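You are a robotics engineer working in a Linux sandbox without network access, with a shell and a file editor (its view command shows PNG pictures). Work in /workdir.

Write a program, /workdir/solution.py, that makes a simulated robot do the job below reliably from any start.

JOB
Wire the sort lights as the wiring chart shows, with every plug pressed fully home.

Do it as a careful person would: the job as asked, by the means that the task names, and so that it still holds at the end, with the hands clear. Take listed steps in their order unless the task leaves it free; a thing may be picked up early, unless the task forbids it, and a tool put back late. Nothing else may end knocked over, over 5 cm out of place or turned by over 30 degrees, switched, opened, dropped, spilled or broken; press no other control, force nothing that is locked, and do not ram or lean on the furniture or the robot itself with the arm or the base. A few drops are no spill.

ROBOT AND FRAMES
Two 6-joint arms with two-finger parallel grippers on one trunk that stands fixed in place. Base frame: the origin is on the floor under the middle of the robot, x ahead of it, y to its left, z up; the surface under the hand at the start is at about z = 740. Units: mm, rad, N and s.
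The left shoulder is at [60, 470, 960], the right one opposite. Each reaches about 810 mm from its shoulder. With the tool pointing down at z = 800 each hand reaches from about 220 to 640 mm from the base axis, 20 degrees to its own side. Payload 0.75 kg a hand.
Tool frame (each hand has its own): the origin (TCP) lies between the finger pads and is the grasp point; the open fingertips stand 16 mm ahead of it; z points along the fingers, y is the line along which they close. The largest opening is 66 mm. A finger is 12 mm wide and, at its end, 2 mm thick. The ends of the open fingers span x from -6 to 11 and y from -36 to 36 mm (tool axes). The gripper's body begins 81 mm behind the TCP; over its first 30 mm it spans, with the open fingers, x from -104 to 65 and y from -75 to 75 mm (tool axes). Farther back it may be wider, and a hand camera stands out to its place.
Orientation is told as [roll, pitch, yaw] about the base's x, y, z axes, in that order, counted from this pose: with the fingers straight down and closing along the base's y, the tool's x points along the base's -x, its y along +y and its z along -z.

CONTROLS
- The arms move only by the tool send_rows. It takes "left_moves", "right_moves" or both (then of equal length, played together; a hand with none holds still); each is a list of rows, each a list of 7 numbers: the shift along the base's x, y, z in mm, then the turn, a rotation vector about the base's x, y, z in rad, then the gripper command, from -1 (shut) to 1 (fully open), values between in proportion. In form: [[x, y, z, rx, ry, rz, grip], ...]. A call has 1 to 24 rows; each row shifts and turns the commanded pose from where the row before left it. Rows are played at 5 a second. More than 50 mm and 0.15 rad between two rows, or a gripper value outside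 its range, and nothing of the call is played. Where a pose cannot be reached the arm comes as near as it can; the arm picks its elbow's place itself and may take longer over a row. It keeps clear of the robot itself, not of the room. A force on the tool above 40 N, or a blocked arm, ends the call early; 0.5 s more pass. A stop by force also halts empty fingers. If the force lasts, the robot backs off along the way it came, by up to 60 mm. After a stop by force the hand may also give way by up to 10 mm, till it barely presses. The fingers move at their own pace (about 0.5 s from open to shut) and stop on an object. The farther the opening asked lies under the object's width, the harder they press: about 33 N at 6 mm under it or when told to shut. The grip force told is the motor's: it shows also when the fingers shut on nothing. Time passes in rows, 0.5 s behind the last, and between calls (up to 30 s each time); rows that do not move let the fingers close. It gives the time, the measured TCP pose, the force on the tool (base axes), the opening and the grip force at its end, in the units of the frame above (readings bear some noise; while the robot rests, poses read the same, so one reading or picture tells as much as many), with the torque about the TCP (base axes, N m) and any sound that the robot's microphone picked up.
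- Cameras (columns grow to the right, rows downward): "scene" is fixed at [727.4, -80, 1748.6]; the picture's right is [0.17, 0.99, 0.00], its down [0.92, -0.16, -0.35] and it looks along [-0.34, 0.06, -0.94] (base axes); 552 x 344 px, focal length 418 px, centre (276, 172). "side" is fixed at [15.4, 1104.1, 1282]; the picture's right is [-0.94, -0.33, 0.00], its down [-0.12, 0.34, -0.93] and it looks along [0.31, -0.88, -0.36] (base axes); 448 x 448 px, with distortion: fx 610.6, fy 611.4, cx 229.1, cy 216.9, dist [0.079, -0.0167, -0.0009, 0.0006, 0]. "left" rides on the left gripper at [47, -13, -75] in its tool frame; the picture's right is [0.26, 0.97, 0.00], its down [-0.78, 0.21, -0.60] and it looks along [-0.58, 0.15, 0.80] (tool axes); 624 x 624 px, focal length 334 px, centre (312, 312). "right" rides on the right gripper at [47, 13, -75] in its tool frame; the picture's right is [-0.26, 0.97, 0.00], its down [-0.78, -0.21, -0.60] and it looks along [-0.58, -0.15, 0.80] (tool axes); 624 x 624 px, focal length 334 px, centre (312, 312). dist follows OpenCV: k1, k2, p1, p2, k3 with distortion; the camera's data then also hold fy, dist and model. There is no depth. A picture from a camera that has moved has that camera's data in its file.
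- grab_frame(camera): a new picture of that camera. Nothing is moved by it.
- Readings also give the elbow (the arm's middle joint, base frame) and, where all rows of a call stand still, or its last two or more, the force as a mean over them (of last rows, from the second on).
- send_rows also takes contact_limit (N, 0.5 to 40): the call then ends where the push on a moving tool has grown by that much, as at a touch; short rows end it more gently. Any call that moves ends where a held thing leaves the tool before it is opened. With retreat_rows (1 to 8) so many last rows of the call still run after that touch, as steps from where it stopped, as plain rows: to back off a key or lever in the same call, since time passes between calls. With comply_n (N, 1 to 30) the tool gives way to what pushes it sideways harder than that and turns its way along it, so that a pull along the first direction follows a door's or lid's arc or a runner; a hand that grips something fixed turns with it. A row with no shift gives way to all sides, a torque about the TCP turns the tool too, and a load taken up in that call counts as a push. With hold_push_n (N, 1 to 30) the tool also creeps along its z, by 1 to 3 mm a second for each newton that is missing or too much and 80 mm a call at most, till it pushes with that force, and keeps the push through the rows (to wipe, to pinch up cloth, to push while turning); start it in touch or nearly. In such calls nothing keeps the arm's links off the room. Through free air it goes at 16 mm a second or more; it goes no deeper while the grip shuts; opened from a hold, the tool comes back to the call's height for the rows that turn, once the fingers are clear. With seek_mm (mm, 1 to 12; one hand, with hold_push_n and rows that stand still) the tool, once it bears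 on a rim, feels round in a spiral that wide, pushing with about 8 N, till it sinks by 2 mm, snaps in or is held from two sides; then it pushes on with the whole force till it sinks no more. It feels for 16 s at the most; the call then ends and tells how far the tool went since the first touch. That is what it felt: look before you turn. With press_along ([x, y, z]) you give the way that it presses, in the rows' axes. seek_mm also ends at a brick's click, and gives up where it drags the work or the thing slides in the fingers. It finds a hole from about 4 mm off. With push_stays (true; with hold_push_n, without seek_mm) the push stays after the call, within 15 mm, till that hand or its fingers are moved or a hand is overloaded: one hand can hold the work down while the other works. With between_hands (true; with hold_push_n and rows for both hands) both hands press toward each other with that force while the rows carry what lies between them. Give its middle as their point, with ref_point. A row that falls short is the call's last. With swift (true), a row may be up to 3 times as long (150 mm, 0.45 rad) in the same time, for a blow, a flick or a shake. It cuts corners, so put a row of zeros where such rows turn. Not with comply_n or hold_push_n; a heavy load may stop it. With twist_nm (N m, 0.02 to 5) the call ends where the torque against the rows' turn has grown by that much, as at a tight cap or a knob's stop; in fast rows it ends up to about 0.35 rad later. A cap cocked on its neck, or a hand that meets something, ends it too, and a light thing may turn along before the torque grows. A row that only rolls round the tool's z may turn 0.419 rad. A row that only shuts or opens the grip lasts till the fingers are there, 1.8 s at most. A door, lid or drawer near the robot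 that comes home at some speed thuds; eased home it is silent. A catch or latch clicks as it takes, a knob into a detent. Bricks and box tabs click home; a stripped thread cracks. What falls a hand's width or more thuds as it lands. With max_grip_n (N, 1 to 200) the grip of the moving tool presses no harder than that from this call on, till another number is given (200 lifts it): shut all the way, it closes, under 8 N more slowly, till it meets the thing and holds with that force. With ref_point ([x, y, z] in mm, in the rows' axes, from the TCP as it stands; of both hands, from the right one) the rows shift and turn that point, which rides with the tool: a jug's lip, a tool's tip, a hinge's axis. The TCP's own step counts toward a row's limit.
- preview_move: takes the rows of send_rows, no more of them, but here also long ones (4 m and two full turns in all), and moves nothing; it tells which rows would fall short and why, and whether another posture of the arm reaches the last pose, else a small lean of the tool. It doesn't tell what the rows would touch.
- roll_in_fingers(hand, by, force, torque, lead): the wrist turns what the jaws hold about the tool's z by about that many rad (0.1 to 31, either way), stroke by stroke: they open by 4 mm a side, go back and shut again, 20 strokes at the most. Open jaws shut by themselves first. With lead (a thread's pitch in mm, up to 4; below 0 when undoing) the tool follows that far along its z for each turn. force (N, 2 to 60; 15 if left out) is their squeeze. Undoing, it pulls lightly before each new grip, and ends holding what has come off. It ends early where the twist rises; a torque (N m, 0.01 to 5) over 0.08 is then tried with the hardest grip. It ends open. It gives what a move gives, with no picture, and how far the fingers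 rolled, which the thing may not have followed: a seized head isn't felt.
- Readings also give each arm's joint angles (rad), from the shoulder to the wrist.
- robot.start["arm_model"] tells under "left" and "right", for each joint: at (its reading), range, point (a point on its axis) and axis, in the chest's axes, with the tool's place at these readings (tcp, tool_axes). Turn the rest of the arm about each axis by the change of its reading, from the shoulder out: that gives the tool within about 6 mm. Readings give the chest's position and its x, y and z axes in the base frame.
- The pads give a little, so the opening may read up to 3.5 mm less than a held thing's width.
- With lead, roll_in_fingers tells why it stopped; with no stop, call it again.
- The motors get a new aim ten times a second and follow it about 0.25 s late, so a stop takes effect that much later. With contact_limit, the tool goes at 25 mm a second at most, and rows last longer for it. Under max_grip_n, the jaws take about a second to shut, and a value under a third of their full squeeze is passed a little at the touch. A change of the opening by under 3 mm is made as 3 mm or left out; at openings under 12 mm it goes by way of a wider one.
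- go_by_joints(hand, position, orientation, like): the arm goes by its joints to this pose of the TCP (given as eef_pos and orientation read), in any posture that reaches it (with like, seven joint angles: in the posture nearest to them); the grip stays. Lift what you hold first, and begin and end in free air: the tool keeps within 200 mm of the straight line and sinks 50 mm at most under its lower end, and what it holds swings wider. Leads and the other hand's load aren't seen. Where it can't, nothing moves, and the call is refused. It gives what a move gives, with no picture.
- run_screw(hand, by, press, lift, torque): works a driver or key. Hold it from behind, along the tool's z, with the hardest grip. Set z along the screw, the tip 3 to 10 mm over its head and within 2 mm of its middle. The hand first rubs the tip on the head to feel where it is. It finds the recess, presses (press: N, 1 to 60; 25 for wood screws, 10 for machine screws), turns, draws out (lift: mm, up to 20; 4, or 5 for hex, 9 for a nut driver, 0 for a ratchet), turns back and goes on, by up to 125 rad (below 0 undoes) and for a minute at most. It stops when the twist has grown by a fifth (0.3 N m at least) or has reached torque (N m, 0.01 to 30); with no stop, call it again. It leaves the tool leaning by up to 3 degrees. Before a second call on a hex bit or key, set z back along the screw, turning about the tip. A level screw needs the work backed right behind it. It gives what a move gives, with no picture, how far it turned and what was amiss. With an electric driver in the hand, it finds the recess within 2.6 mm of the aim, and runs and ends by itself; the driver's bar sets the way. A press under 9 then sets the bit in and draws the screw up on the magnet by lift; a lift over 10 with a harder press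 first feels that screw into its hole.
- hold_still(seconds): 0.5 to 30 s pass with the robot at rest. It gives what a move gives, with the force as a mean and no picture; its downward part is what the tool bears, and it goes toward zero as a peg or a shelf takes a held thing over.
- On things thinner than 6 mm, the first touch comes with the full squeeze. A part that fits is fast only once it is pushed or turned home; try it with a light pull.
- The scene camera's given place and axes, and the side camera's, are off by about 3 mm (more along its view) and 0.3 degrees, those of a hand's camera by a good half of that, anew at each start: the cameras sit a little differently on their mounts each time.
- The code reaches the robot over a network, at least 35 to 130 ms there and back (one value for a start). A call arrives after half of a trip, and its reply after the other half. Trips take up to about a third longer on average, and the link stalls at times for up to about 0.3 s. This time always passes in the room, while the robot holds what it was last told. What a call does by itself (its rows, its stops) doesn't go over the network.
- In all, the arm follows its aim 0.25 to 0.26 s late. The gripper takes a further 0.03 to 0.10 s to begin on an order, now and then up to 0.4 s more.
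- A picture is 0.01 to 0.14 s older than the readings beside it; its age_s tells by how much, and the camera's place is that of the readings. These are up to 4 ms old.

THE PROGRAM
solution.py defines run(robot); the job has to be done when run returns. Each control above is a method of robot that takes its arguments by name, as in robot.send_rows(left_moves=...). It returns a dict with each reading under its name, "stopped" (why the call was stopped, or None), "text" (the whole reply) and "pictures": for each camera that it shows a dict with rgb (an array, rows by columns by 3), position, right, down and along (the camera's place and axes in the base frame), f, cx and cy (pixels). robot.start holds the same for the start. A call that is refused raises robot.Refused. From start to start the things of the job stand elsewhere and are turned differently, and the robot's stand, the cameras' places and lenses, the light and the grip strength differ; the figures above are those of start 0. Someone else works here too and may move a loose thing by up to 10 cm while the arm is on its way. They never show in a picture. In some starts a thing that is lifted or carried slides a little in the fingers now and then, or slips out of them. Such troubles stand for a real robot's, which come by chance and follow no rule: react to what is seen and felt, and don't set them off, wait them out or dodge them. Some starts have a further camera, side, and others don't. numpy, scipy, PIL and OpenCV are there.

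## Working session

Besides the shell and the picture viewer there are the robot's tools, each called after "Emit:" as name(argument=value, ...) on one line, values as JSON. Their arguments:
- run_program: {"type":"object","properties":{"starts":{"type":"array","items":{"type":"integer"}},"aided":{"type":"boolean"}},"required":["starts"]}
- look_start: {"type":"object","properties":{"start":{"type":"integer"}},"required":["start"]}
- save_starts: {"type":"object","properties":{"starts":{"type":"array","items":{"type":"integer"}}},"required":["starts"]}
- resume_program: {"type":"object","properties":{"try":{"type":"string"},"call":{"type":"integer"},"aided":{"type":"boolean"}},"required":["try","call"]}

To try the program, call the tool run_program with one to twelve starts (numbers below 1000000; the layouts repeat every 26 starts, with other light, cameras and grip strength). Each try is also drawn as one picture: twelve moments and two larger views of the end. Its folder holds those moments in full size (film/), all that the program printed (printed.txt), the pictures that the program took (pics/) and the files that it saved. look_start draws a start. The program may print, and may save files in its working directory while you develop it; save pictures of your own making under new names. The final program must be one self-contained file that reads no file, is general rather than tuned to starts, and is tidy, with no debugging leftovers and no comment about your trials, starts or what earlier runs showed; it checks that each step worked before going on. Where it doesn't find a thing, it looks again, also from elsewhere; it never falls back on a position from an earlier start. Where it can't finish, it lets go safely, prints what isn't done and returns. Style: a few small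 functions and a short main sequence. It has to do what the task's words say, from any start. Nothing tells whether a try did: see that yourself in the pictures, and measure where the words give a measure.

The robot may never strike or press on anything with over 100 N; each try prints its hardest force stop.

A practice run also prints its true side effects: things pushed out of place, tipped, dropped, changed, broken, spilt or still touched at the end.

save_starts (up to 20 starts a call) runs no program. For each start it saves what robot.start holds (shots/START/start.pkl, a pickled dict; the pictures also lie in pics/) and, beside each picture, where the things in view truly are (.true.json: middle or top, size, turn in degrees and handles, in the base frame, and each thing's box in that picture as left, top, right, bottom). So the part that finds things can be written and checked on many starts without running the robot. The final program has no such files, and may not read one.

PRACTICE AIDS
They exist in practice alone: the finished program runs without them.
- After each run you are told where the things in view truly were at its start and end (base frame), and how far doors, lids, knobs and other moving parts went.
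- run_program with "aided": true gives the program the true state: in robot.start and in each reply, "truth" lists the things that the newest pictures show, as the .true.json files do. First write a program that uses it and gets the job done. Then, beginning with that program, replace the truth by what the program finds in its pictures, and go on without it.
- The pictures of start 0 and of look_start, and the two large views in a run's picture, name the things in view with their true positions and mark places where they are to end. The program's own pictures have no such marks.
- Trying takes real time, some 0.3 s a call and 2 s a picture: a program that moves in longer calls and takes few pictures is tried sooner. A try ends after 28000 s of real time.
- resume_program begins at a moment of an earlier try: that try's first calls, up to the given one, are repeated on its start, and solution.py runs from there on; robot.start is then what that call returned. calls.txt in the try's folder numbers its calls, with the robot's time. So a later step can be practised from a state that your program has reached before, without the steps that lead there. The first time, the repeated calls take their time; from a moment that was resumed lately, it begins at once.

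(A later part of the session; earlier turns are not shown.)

View /workdir/dev/a.png

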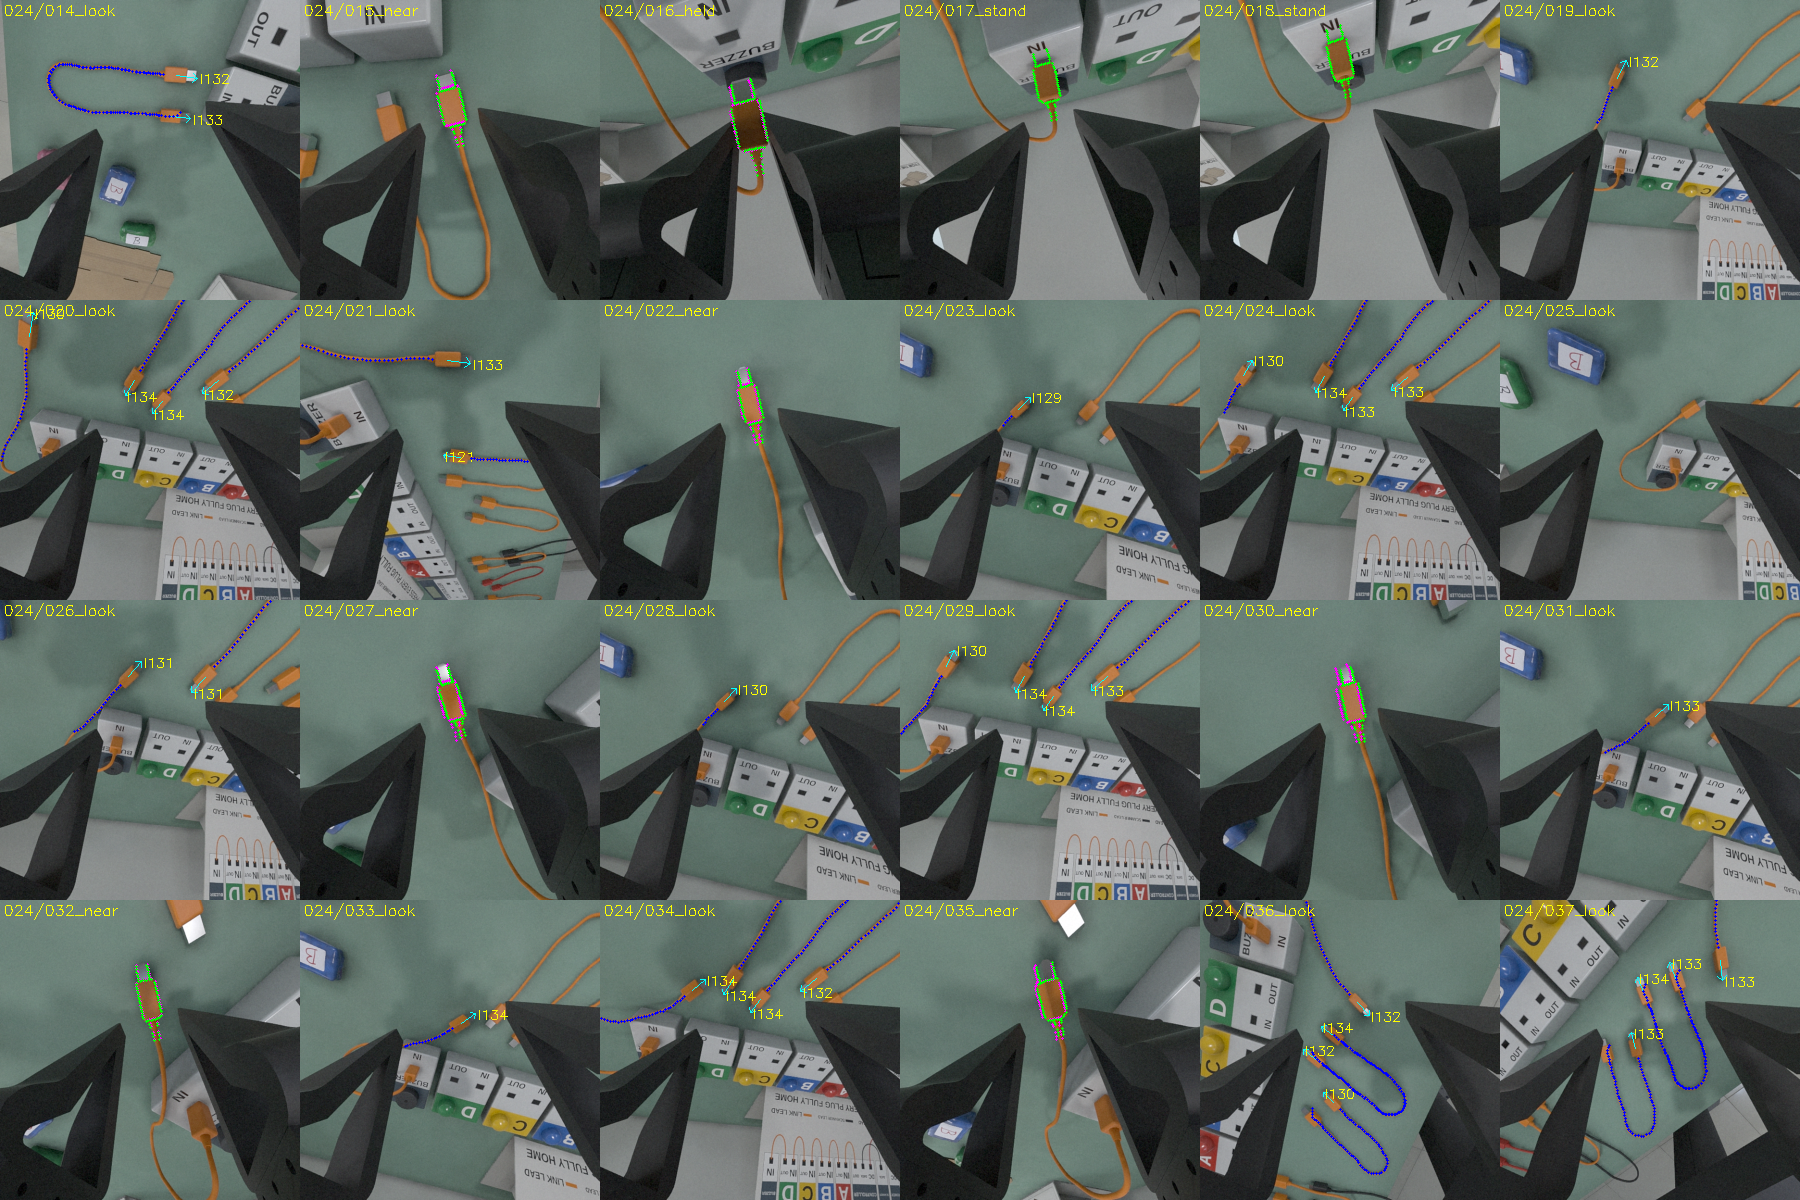

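```bash
cd /workdir; wc -l dev/w_*.py; cat dev/w_job.py
```

```text
  217 dev/w_arm.py
  169 dev/w_cell.py
  210 dev/w_eye.py
  511 dev/w_job.py
  206 dev/w_plug.py
 1313 total
from w_cell import *

CHART = [('link', 'D OUT', 'BUZZER IN'), ('link', 'C OUT', 'D IN'), ('link', 'B OUT', 'C IN'), ('link', 'A OUT', 'B IN'),
         ('scanner', 'SCANNER DATA', 'CONTROLLER DATA'), ('link', 'CONTROLLER OUT', 'A IN'), ('power', 'POWER DC', 'CONTROLLER DC')]
KINDS = {name: kind for kind, *names in CHART for name in names}
TURNS = {'link': (0, 180), 'scanner': (0, 180), 'power': (0, -30, 30, -60, 60)}
GRIP_BACK, GRIP_AHEAD = 20.0, 8.5
FINGER_CORNER = np.array([10.0, 0.0, 16.0])
HOVER = 24.0
UPRIGHT = np.c_[-Z, -Y, -X]
PROBES = (((0, 0), (-2, 0), (2, 0)), ((-1, 1.6), (1, -1.6), (-4, 0), (4, 0)), ((-1, -1.6), (1, 1.6), (0, 0), (-6, 0), (6, 0)))


class Empty(Trouble):
    """A socket holds no plug."""


def measured(cell, seen):
    """The full pose of a spotted plug, from a closer look if need be; None if it is no plug."""
    plug = fit_lying([seen.view], seen)
    if plug.score < 0.6 or np.linalg.norm(plug.middle() - plug.view.place) > 330:
        again = cell.look_for_plugs(patch(seen.middle(), 40, 40), 210)
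        plug = max((fit_lying([each.view], each) for each in again if each.kind == seen.kind and same_place(each, seen, 20)), key=lambda plug: plug.score, default=None)
    if plug is None or plug.score < 0.45:
        cell.loose = [each for each in cell.loose if not same_place(each, seen, 8)]
        return None
    return plug


def cord_end(cell, plug):
    """Where a plug's cord is seen to lead: 1 onto the units, -1 to another loose plug, 0 out of sight."""
    path = trace_cord(plug.view, plug)
    for other in cell.loose:
        if other.kind == plug.kind and not same_place(other, plug, 15):
            near = np.linalg.norm(plug.view.on_plane(path, BENCH + 7) - other.middle(), axis=1) < 8
            if near.any() and near.argmax() > 25 and near.argmax() > len(path) - 9:
                return -1
    return int(plug.view.on_plane(path, TOP)[:, 0].max() > cell.survey.state[0] + FRONT + 4)


def find_lead(cell, kind):
    """The plugs of the rightmost loose lead of this kind."""
    for attempt in range(6):
        known = sorted((plug for plug in cell.loose if plug.kind == kind), key=lambda plug: plug.middle()[1])
        if not known or attempt == 3:
            cell.sweep()
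            continue
        found = cell.look_for_plugs(patch(known[0].middle() + 25 * Y - 30 * X, 70, 70), 230)
        found = sorted((plug for plug in found if plug.kind == kind), key=lambda plug: plug.middle()[1])
        if found and found[0].middle()[1] > min(plug.middle()[1] for plug in cell.loose if plug.kind == kind) + 20:
            continue
        plugs = [measured(cell, plug) for plug in found if plug.middle()[1] < found[0].middle()[1] + 75]
        if any(plugs):
            return [plug for plug in plugs if plug]
    raise Trouble(f'no {kind} lead is found')


def find_free_end(cell, kind, name, y):
    """The loose plug of the lead that sits in this socket; it is expected about this far to the left."""
    def merit(plug):
        if kind != 'link':
            return 2 + plug.score
        return 2 * cord_end(cell, plug) - plug.axes[0, 0] - 1.5 * any(same_place(plug, old, 8) for old in cell.untouched)

    for before, aside, least in ((125, 0, 1.5), (100, 110, 1.5), (100, -110, 1.5), (70, 0, 0.5), (200, 0, 0.5), (100, 130, 0), (100, -130, 0), (125, 0, -0.9)):
        found = cell.look_for_plugs(patch(cell.bench(before, y + aside), 90, 100), 270, np.array([0.2, 0, -1]))
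        found = [plug for plug in found if plug.kind == kind and np.linalg.norm(plug.middle() - cell.socket(name)) < 320]
        LOG('  merits', *[(round(merit(plug), 1), cord_end(cell, plug)) for plug in found])  # DEV
        for seen in sorted((plug for plug in found if merit(plug) > least), key=merit, reverse=True):
            plug = measured(cell, seen)
            if plug:
                return [plug]
    raise Trouble(f'the other end of the lead in {name} is not found')


def held_pose(kind, lean):
    """Where a plug sits in the fingers: leaning from their line toward the hand's camera."""
    along = rot(np.radians(lean) * Y) @ Z
    return Plug(kind, GRIP_AHEAD * Z + GRIP_BACK * along, np.c_[along, -Y, np.cross(along, -Y)])


def edgewise(held):
    """Whether the fingers hold a plug by its broad faces."""
    return abs(held.axes[1, 1]) < 0.7


def tool_for(held, place, axes):
    """The tool pose that puts a held plug at this place, with these axes."""
    R = axes @ held.axes.T
    return place - R @ held.place, R


def grasp_pose(plug, held):
    """The tool pose in which the fingers close level on a lying plug."""
    level = unit(np.cross(Z, plug.axes[:, 0]))
    return tool_for(held, plug.place, np.c_[plug.axes[:, 0], level, np.cross(plug.axes[:, 0], level)])


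def upright_at(cell, kind, name, height, turn=0):
    """Place and axes of a plug whose tip is this high over a socket."""
    return cell.socket(name) + (height + SHELL[kind][0]) * Z, rot((cell.survey.state[3] + np.radians(turn)) * Z) @ UPRIGHT


def free_room(cell, places):
    """How far these places are from the other loose plugs and from the cords behind them."""
    clutter = np.array([other.at(-back * X) for other in cell.untouched for back in range(0, 181, 30)] + [9999 * X])
    return min(np.linalg.norm((clutter - place)[:, :2], axis=1).min() for place in places)


def landing_place(cell, first, second):
    """A free place before the row, where the lead's other plug is to come down within easy reach."""
    a, b = cell.socket(first)[1], cell.socket(second)[1]

    def merit(y):
        room = free_room(cell, [cell.bench(before, y) for before in (200, 160, 120)])
        return min(room, 75) - 0.25 * abs(y - a - np.clip(b - a, -100, 100) / 2) - 0.5 * max(0, 110 - y * np.sign(b))

    return cell.bench(215, max(cell.before_row(a + np.arange(-110, 111, 10)), key=merit))


def lifting(held, grasp, whole):
    """The poses that raise a plug from the bench, or its whole lead."""
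    p, R = grasp
    poses, along = [[(p + 60 * Z - 10 * R[:, 2] * (X + Y), R, 0)]], R @ held.axes[:, 0]
    if whole:
        poses.append([(np.r_[(p - back * along)[:2], 1000], rot(angle * unit(np.cross(along, Z) + 1e-6)) @ R, abs(back - 40) / 40 + abs(angle - 0.25))
                      for back in (0, 40, 90) for angle in (-0.3, 0.25, 0.6)])
    return poses


def trailing(arm, landing, end):
    """The poses that let a hanging plug down at the landing place, and trail its cord toward the end pose."""
    p, R = end
    return [[(place - 50 * pitch * X, rot(yaw * Z) @ rot(pitch * Y) @ R, (pitch + abs(yaw)) / share) for pitch in (0, 0.35, 0.7) for yaw in (0, 0.5 * arm.sign)]
            for place, share in ((landing + 290 * Z - 20 * X, 1), (landing + 240 * Z - 20 * X, 1), ((landing + p) / 2 * (X + Y) + 940 * Z, 0.5))]


def entries(cell, arm, held, names):
    """The sockets and turns with which this hand can push its plug home, and their costs."""
    for name, turn in itertools.product(names, TURNS[held.kind]):
        home = tool_for(held, *upright_at(cell, held.kind, name, -SHELL[held.kind][0], turn))
        strains = [strain(q) for q in arm.postures(*home) if roomy(q)]
        if strains and cell.clearance(*home) > (10 if edgewise(held) else 2):
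            yield 1.5 * min(strains) + 2 * (1 - unit(home[1][:2, 2])[0]), name, turn


def plan_carry(cell, arm, held, grasp, names, start=None):
    """Cost, postures, socket, turn and landing place of the best way from a grasp to above a socket; or None."""
    for cost, name, turn in sorted(entries(cell, arm, held, names)):
        hover = tool_for(held, *upright_at(cell, held.kind, name, HOVER, turn))
        landing = landing_place(cell, name, *set(names) - {name}) if len(names) == 2 else None
        poses = lifting(held, grasp, len(names) == 2) + (trailing(arm, landing, hover) if len(names) == 2 else []) + [[(*hover, 0)]]
        more, keys = route(arm, poses, start) if start is not None else route(arm, [[(*grasp, 0)]] + poses)
        if keys:
            return cost + more, keys, name, turn, landing


def crowding(plug):
    """How much of other leads lies where the fingers have to go."""
    clutter = np.maximum.reduce([lead_mask(plug.view, kind) for kind in BODY])
    beside = [(a - GRIP_BACK, k * (BODY[plug.kind][1] / 2 + b), -4) for a in range(-9, 10, 3) for b in (6, 8, 10, 12) for k in (1, -1)]
    return float(plug.view.sample(clutter, plug.view.project(plug.at(np.array(beside)))).mean())


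def grasps(cell, plugs, leans):
    """Every way to take one of these plugs, with its cost; ways that have failed cost more."""
    for plug in plugs:
        crowd = 12 * crowding(plug)
        for arm, lean in itertools.product(cell.arms, leans):
            held = held_pose(plug.kind, lean)
            p, R = grasp_pose(plug, held)
            room, postures = cell.clearance(p, R), [q for q in arm.postures(p, R) if roomy(q) and arm.straight(q, p - 32 * R[:, 2] + 6 * Z, R)]
            if room > 3 and postures:
                failed = sum(2 + 2 * (side == arm.side and abs(lean - other) < 7) for place, side, other in cell.tried if same_place(place, plug, 12))
                yield crowd + failed + ((lean - 56) / 10) ** 2 + 3 * ramp(room, 15, 3) + min(map(strain, postures)), plug, arm, lean, min(postures, key=strain)


def plan_grasp(cell, plugs, names):
    """The plug, arm, lean and posture that lead best to one of the sockets; or None."""
    options = []
    for cost, plug, arm, lean, _ in grasps(cell, plugs, range(44, 77, 4)):
        options += [(cost + more, plug, arm, lean) for more, _, _ in sorted(entries(cell, arm, held_pose(plug.kind, lean), names))[:1]]
    for _, plug, arm, lean in sorted(options, key=lambda option: option[0]):
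        held = held_pose(plug.kind, lean)
        plan = plan_carry(cell, arm, held, grasp_pose(plug, held), names)
        if plan:
            return plug, arm, lean, plan[1][0]


def found_again(view, plug):
    """The plug as a near view shows it, which may be some way from where it was expected."""
    found, span = fit_lying([plug.view, view], plug), np.arange(-60, 60, 1.5)
    if found.score < 0.62:
        spotted = spot_plugs(view, plug.kind, plug.middle()[0] + span, plug.middle()[1] + span, plug.ground)
        found = max([found] + [fit_lying([view], seen) for seen in spotted if same_place(seen, plug, 22)], key=lambda each: each.score)
    KEEP('near', view, plug=found, before=plug)  # DEV
    LOG('near', found.score, found.middle(), describe(found), 'was', plug.middle(), describe(plug))  # DEV
    if found.score < 0.45 or not same_place(found, plug, 22) or unit(found.axes[:2, 0]) @ unit(plug.axes[:2, 0]) < 0.93:
        raise Trouble('the plug is not where it was seen')
    return found


def pick(cell, plug, arm, lean, q):
    """Look at the plug from just above it, take it, and tell how it sits in the fingers."""
    (_, width, thickness), (p, R, _) = BODY[plug.kind], arm.forward(q)
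    cell.tried.append((plug, arm.side, lean))
    near = arm.solve(p - 32 * R[:, 2] + 6 * Z, R, q)
    high = arm.solve(p - 50 * R[:, 2] + 45 * Z, R, q)
    cell.go(arm, near if high is None or np.abs(high - near).max() > 1 else high)
    arm.grip = (width + 18) / 33 - 1
    arm.travel(arm.swing(arm.q, near))
    if abs(arm.opening - width - 18) > 4:
        arm.set_opening(width + 18)
    found = found_again(cell.picture(arm), plug)
    p, R = grasp_pose(found, held_pose(plug.kind, lean))
    floor = plug.ground - 16 * R[2, 2] + 6 * abs(R[2, 0])
    p[2] = max(p[2], floor)
    arm.line(p - 24 * R[:, 2], R, 8)
    arm.line(p - 12 * R[:, 2], R, 6)
    arm.settle(0 * Z, p - 9 * R[:, 2], R, 1.3, 3)
    arm.line(p - (1.5 if p[2] < floor + 1.5 else 0) * Z, R, 4)
    p, R = arm.pose()
    arm.set_opening(0)
    taken = found.carried(-R.T @ p, R.T)
    along = unit(taken.axes[:, 0] * [1, 0, 1])
    LOG('picked', arm.opening, arm.reply[arm.side + '_grip_force'], taken.place, np.degrees(np.arctan2(along[0], along[2])))  # DEV
    if not thickness - 3.5 < arm.opening < width + 1:
        raise Trouble('the fingers do not hold the plug')
    wide = np.cross(along, -Y) if arm.opening < (width + thickness) / 2 - 1.3 and width > thickness else -Y
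    return Plug(plug.kind, taken.place * [1, 0, 1], np.c_[along, wide, np.cross(along, wide)])


def held_in_view(arm, view, held):
    """Measure the plug in the fingers, where it may have slid or turned."""
    p, R = arm.pose()
    expected = held.carried(p, R)
    order = [0, 2, 1, 3, 5, 4] if edgewise(held) else [0, 1, 2, 3, 4, 5]
    found = fit_near(view, expected, np.array([3, 1.5, 1.5, 0.02, 0.04, 0.02])[order], [np.zeros(6)])
    if found.score < 0.38:
        starts = [np.array([ahead, 0, 0, 0, pitch, 0])[order] for ahead in (-7, 0, 7) for pitch in (-0.35, 0, 0.35)]
        found = max(found, fit_near(view, expected, np.array([8, 1.5, 5, 0.03, 0.4, 0.03])[order], starts), key=lambda plug: plug.score)
    KEEP('held', view, plug=found, before=expected)  # DEV
    LOG('held', found.score, (found.place - expected.place) @ expected.axes, np.degrees(turn_of(expected.axes.T @ found.axes)))  # DEV
    return found.carried(-R.T @ p, R.T)


def socket_in_view(cell, view, kind, name, turn=0):
    """Place of the socket and axes for its plug, as this picture shows them."""
    place, axes = upright_at(cell, kind, name, -SHELL[kind][0], turn)
    if view.change is None:
        return place, axes
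    seen_from, back = view.place + view.change[:3], rot(-view.change[3:])
    LOG('socket', name, view.place + back @ (place - seen_from) - place, np.degrees(view.change[3:]))  # DEV
    return view.place + back @ (place - seen_from), back @ axes


def probe(arm, held, socket, goal, R):
    """Set the tip down at the goal and press; tells whether the plug has gone in."""
    tip, length = held.tip(), SHELL[held.kind][0]
    arm.line(goal + 10 * Z - R @ tip, R, 6)
    arm.line(goal + 4 * Z - R @ tip, R, 3)
    arm.settle(tip, goal + 2 * Z, R, 0.7)
    arm.nudge(tip, goal - 2 * Z, R)
    for force, least in ((6, -3), (11, 0.14 * length), (14, 0.25 * length), (17, 0.36 * length), (19, 0.4 * length)):
        arm.push(tip, force)
        p, A = arm.pose()
        depth = socket[2] - (p + A @ tip)[2]
        LOG('  probe', goal - socket, force, p + A @ tip - socket, np.degrees(turn_of(A @ R.T)), arm.reply[arm.side + '_force'], arm.snapped)  # DEV
        if arm.snapped or depth > 0.7 * length:
            break
        if depth < least:
            KEEP('miss', CELL[0].picture(arm))  # DEV
            arm.push(tip, 0)
            return False
    return True


def insert(cell, arm, held, name, turn):
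    """From above the socket: line the plug up and feel it into the hole."""
    CHECK(cell, 'hover', arm=arm, held=held, name=name, turn=turn)  # DEV
    CELL[:] = [cell]  # DEV
    arm.snapped = False
    for offsets in PROBES:
        view = cell.picture(arm)
        held = held_in_view(arm, view, held)
        socket, axes = socket_in_view(cell, view, held.kind, name, turn)
        home, R = tool_for(held, socket, axes)
        if held.score < 0.2 or cell.clearance(home, R) < 0:
            raise Trouble('the plug sits badly in the fingers')
        ahead = unit(R[:, 2] * (X + Y))
        if any(probe(arm, held, socket, socket + forth * ahead + aside * np.cross(Z, ahead), R) for forth, aside in offsets):
            return
        arm.line(home + (HOVER + SHELL[held.kind][0]) * Z, R, 8)
    raise Trouble(f'the plug does not find the socket {name}')


def let_go(arm, kind):
    """Ease off, open the fingers a little and draw them back."""
    if arm.aim is not None:
        arm.push(0 * Z, 0)
    arm.set_opening(BODY[kind][1] + 13)
    arm.back_off(50, 14)


def standing(cell, view, kind, name):
    """The plug that stands in a socket and how high it is above home; None if there is none."""
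    socket, axes = socket_in_view(cell, view, kind, name)
    plug = fit_near(view, Plug(kind, socket + 2 * Z, axes), np.array([6, 0.8, 0.6, 0.05, 0.05, 0.03]), [(rise, 0, 0, 0, 0, 0) for rise in (2, -2, -6)])
    filled = view.sample(lead_mask(view, kind), view.project(plug.middle() + CORNERS * [4, 3, 9])).mean()
    KEEP('stand', view, plug=plug)  # DEV
    LOG('standing', name, plug.score, filled, plug.place - socket, np.degrees(turn_of(axes.T @ plug.axes)))  # DEV
    return (plug, plug.place[2] - socket[2]) if filled > 0.5 else (None, np.inf)


def press_back(arm, plug, R):
    """Push on the back of a standing plug, with a fingertip on either side of its cord, till it has snapped and sinks no more."""
    back = plug.at(-BODY[plug.kind][0] * X)
    arm.line(back + 7 * Z - R @ (FINGER_CORNER + 25 * Z), R, 12)
    arm.line(back + 7 * Z - R @ FINGER_CORNER, R, 8)
    arm.settle(FINGER_CORNER, back + 3 * Z, R, 0.9)
    arm.set_opening(8)
    arm.nudge(FINGER_CORNER, back - Z, R)
    for force in (7, 13, 18, 22, 24, 26, 28, 30, 31):
        height = arm.pose()[0][2]
        arm.push(FINGER_CORNER, force)
        LOG('  back', force, arm.pose()[0] + arm.pose()[1] @ FINGER_CORNER - back, arm.reply[arm.side + '_force'], arm.opening, arm.snapped)  # DEV
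        enough = arm.snapped and force > 22 or np.linalg.norm(arm.reply[arm.side + '_force']) > 33
        if enough and height - arm.pose()[0][2] < 0.4:
            return


def press_home(cell, arm, kind, name):
    """With the open hand just before a socket: press its plug till it is seen to be home."""
    for presses in range(4):
        plug, gap = standing(cell, cell.picture(arm), kind, name)
        if plug is None:
            raise Empty(f'the plug has not stayed in {name}')
        if presses and gap < 1.0 or presses == 3:
            return
        CHECK(cell, 'back', arm=arm, plug=plug, kind=kind, name=name)  # DEV
        try:
            press_back(arm, plug, arm.pose()[1])
        except Trouble as trouble:
            print(f'pressing in {name}: {trouble}')
            LOG('TROUBLE in press', trouble)  # DEV
        let_go(arm, kind)


def resting_poses(cell, arm, held, names, anchor):
    """Places on the bench where a plug could lie flat, best first, each with the tool pose that tips it there."""
    middle, options = np.mean([cell.socket(name)[1] for name in names]), []
    spots = [(110, heading) for heading in (0, -40, 40)] if anchor is None else itertools.product((150, 110), (180, 140, 220))
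    slants = [(pitch, k * roll) for pitch, rolls in ((35, (25, 155)), (25, (33, 147))) for roll in rolls for k in (1, -1)] if edgewise(held) else [(0, 0), (15, 0)]
    for (before, heading), y in itertools.product(spots, cell.before_row(middle + np.arange(-240, 241, 30))):
        plug = Plug(held.kind, cell.bench(before, y) + 7 * Z, rot(np.radians(heading) * Z))
        if anchor is None or np.linalg.norm(plug.place - cell.socket(anchor)) < 220:
            cost = abs(y - middle) / 60 + abs(np.sin(np.radians(heading))) + 6 * ramp(free_room(cell, [plug.place, plug.at(-40 * X)]), 55, 15)
            for pitch, roll in slants:
                tipped = Plug(held.kind, plug.place, plug.axes @ rot(np.radians(pitch) * Y) @ rot(np.radians(roll) * X))
                p, R = tool_for(held, plug.place + (BENCH + 4 - tipped.lowest()) * Z, tipped.axes)
                strains = [strain(q) for q in arm.postures(p, R) if roomy(q)]
                if strains and cell.clearance(p, R) > 2:
                    options.append((cost + 0.5 * min(strains) + 1.5 * np.random.rand(), plug, (p, R)))
    return [option[1:] for option in sorted(options, key=lambda option: option[0])]


def lay_down(cell, arm, held, names, anchor, origin):
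    """Put the plug flat on the bench, where an arm can take it and bring it to its socket; else back at its origin."""
    def useful(plug):
        return any(any(strain(q) < 2 for q in other.postures(*grasp_pose(plug, grip))) and any(entries(cell, other, grip, names))
                   for other in cell.arms for grip in (held_pose(plug.kind, lean) for lean in (48, 56, 64)))

    options = sorted(resting_poses(cell, arm, held, names, anchor), key=lambda option: not useful(option[0]))
    for plug, (p, R) in options + [(held.carried(*origin), (origin[0] + 3 * Z, origin[1]))]:
        poses = lifting(held, arm.pose(), anchor is None) + (trailing(arm, cell.bench(215, p[1]), (p, R)) if anchor is None else [])
        keys = route(arm, poses + [[(p + 45 * Z, R, 0)]], arm.q)[1]
        if keys:
            LOG('LAY DOWN', plug.middle(), describe(plug), describe(held.carried(p, R)), len(options))  # DEV
            for q in keys[1:]:
                arm.travel(cell.way(arm, q, 15))
            arm.line(p, R, 10)
            arm.set_opening(BODY[held.kind][1] + 14)
            arm.back_off(40, 30)
            cell.loose, cell.landing = cell.loose + [plug], p[1]
            return


def plug_in(cell, plugs, names, anchor):
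    """Take one of these plugs and seat it in one of these sockets, or at least lay it where that can be done."""
    choice = plan_grasp(cell, plugs, names) or min(grasps(cell, plugs, range(44, 125, 8)), key=lambda option: option[0], default=[0])[1:]
    if not choice:
        raise Trouble('no hand can take the plug')
    plug, arm, lean, _ = choice
    LOG('PLAN', names, arm.side, lean, plug.middle(), describe(plug), plug.score, crowding(plug), choice[3])  # DEV
    partners = [other for other in plugs if other is not plug and other.axes[:, 0] @ plug.axes[:, 0] > 0.9]
    cell.untouched = [other for other in cell.loose if not any(same_place(other, own, 15) for own in [plug, *partners[:1]])]
    held, origin = pick(cell, *choice), arm.pose()
    cell.loose = list(cell.untouched)
    try:
        plan = plan_carry(cell, arm, held, origin, names, arm.q)
        if plan is None:
            raise Trouble('this hand cannot bring the plug to its socket as it holds it')
        _, keys, name, turn, landing = plan
        LOG('CARRY', name, turn, landing)  # DEV
        cell.landing = (origin[0] if anchor else landing)[1]
        for q in keys[1:]:
            arm.travel(cell.way(arm, q, 15, 30 if anchor and q is keys[-1] else 0))
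        insert(cell, arm, held, name, turn)
    except Trouble as trouble:
        LOG('TROUBLE holding', trouble, arm.opening)  # DEV
        if arm.opening > 9:
            lay_down(cell, arm, held, names, anchor, origin)
        elif not anchor:
            withdraw(cell)
            cell.sweep()
        raise
    let_go(arm, plug.kind)
    press_home(cell, arm, plug.kind, name)
    cell.seated.append(name)
    LOG('SEATED', name, arm.reply['time_s'])  # DEV


def withdraw(cell):
    """Open the hand that was at work and lift it clear."""
    for arm in cell.busy:
        try:
            arm.set_opening(max(arm.opening, 32))
            if arm.pose()[0][2] < 900:
                arm.back_off(35, 40)
        except Trouble as trouble:
            print(trouble)


def connect(cell, kind, names):
    """Put the two plugs of one lead into these sockets."""
    for _ in range(12):
        waiting = [name for name in names if name not in cell.seated]
        anchor = next((name for name in names if name in cell.seated), None)
        if not waiting:
            return
        CHECK(cell, 'step')  # DEV
        try:
            plugs = find_free_end(cell, kind, anchor, cell.landing) if anchor else find_lead(cell, kind)
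            plug_in(cell, plugs, waiting, anchor)
        except Trouble as trouble:
            print(f'{" - ".join(names)}: {trouble}')
            LOG('TROUBLE', trouble)  # DEV
            withdraw(cell)
            if 'found' in str(trouble) and 'way' not in str(trouble):  # DEV
                return  # DEV


def press_again(cell, name):
    """Go back to a seated plug and press it home."""
    kind, held = KINDS[name], held_pose(KINDS[name], 56)
    _, turn, arm = min(((cost, turn, arm) for arm in cell.arms for cost, _, turn in entries(cell, arm, held, [name])),
                       key=lambda option: option[0], default=(0, 0, cell.arms[int(cell.socket(name)[1] < 0)]))
    p, R = tool_for(held, *upright_at(cell, kind, name, -SHELL[kind][0], turn))
    postures = arm.postures(p - 50 * R[:, 2] + 14 * Z, R)
    if not postures:
        raise Trouble(f'no hand reaches {name}')
    arm.snapped = False
    cell.go(arm, min(postures, key=strain))
    arm.set_opening(BODY[kind][1] + 13)
    press_home(cell, arm, kind, name)


def check_row(cell):
    """Look along the seated plugs: press those that stand proud, and give up those that have come out."""
    view = None
    for name in sorted(cell.seated, key=SOCKETS.get):
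        body = cell.socket(name) + 15 * Z + CORNERS * [7, 9, 15]
        try:
            if view is None or np.linalg.norm(view.place - body, axis=1).max() > 240 or view.sample(view.free, view.project(body)).min() < 1:
                view = cell.look(patch(body.mean(0) + 40 * Y, 20, 55), 185, np.array([0.8, 0, -1]))
            if standing(cell, view, KINDS[name], name)[1] > 1.5:
                LOG('AGAIN', name)  # DEV
                press_again(cell, name)
        except Trouble as trouble:
            print(f'{name}: {trouble}')
            LOG('TROUBLE', trouble)  # DEV
            if isinstance(trouble, Empty):
                cell.seated.remove(name)
            withdraw(cell)


def finish(cell):
    """Take both hands clear, and say what is not done."""
    for arm in cell.arms:
        try:
            cell.park(arm)
        except Trouble as trouble:
            print(f'parking the {arm.side} arm: {trouble}')
    missing = [name for name in SOCKETS if name not in cell.seated]
    print(f'Not done: no plug is home in {", ".join(missing)}.' if missing else 'All leads are wired, and their plugs pressed home.')


CELL = []  # DEV
def run(robot):
    cell = Cell(robot)
    cell.calibrate()
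    cell.sweep()
    for _ in range(3):
        for kind, *names in CHART:
            connect(cell, kind, names)
        CHECK(cell, 'final')  # DEV
        check_row(cell)
        if len(cell.seated) == len(SOCKETS):
            break
        break  # DEV
    finish(cell)
```

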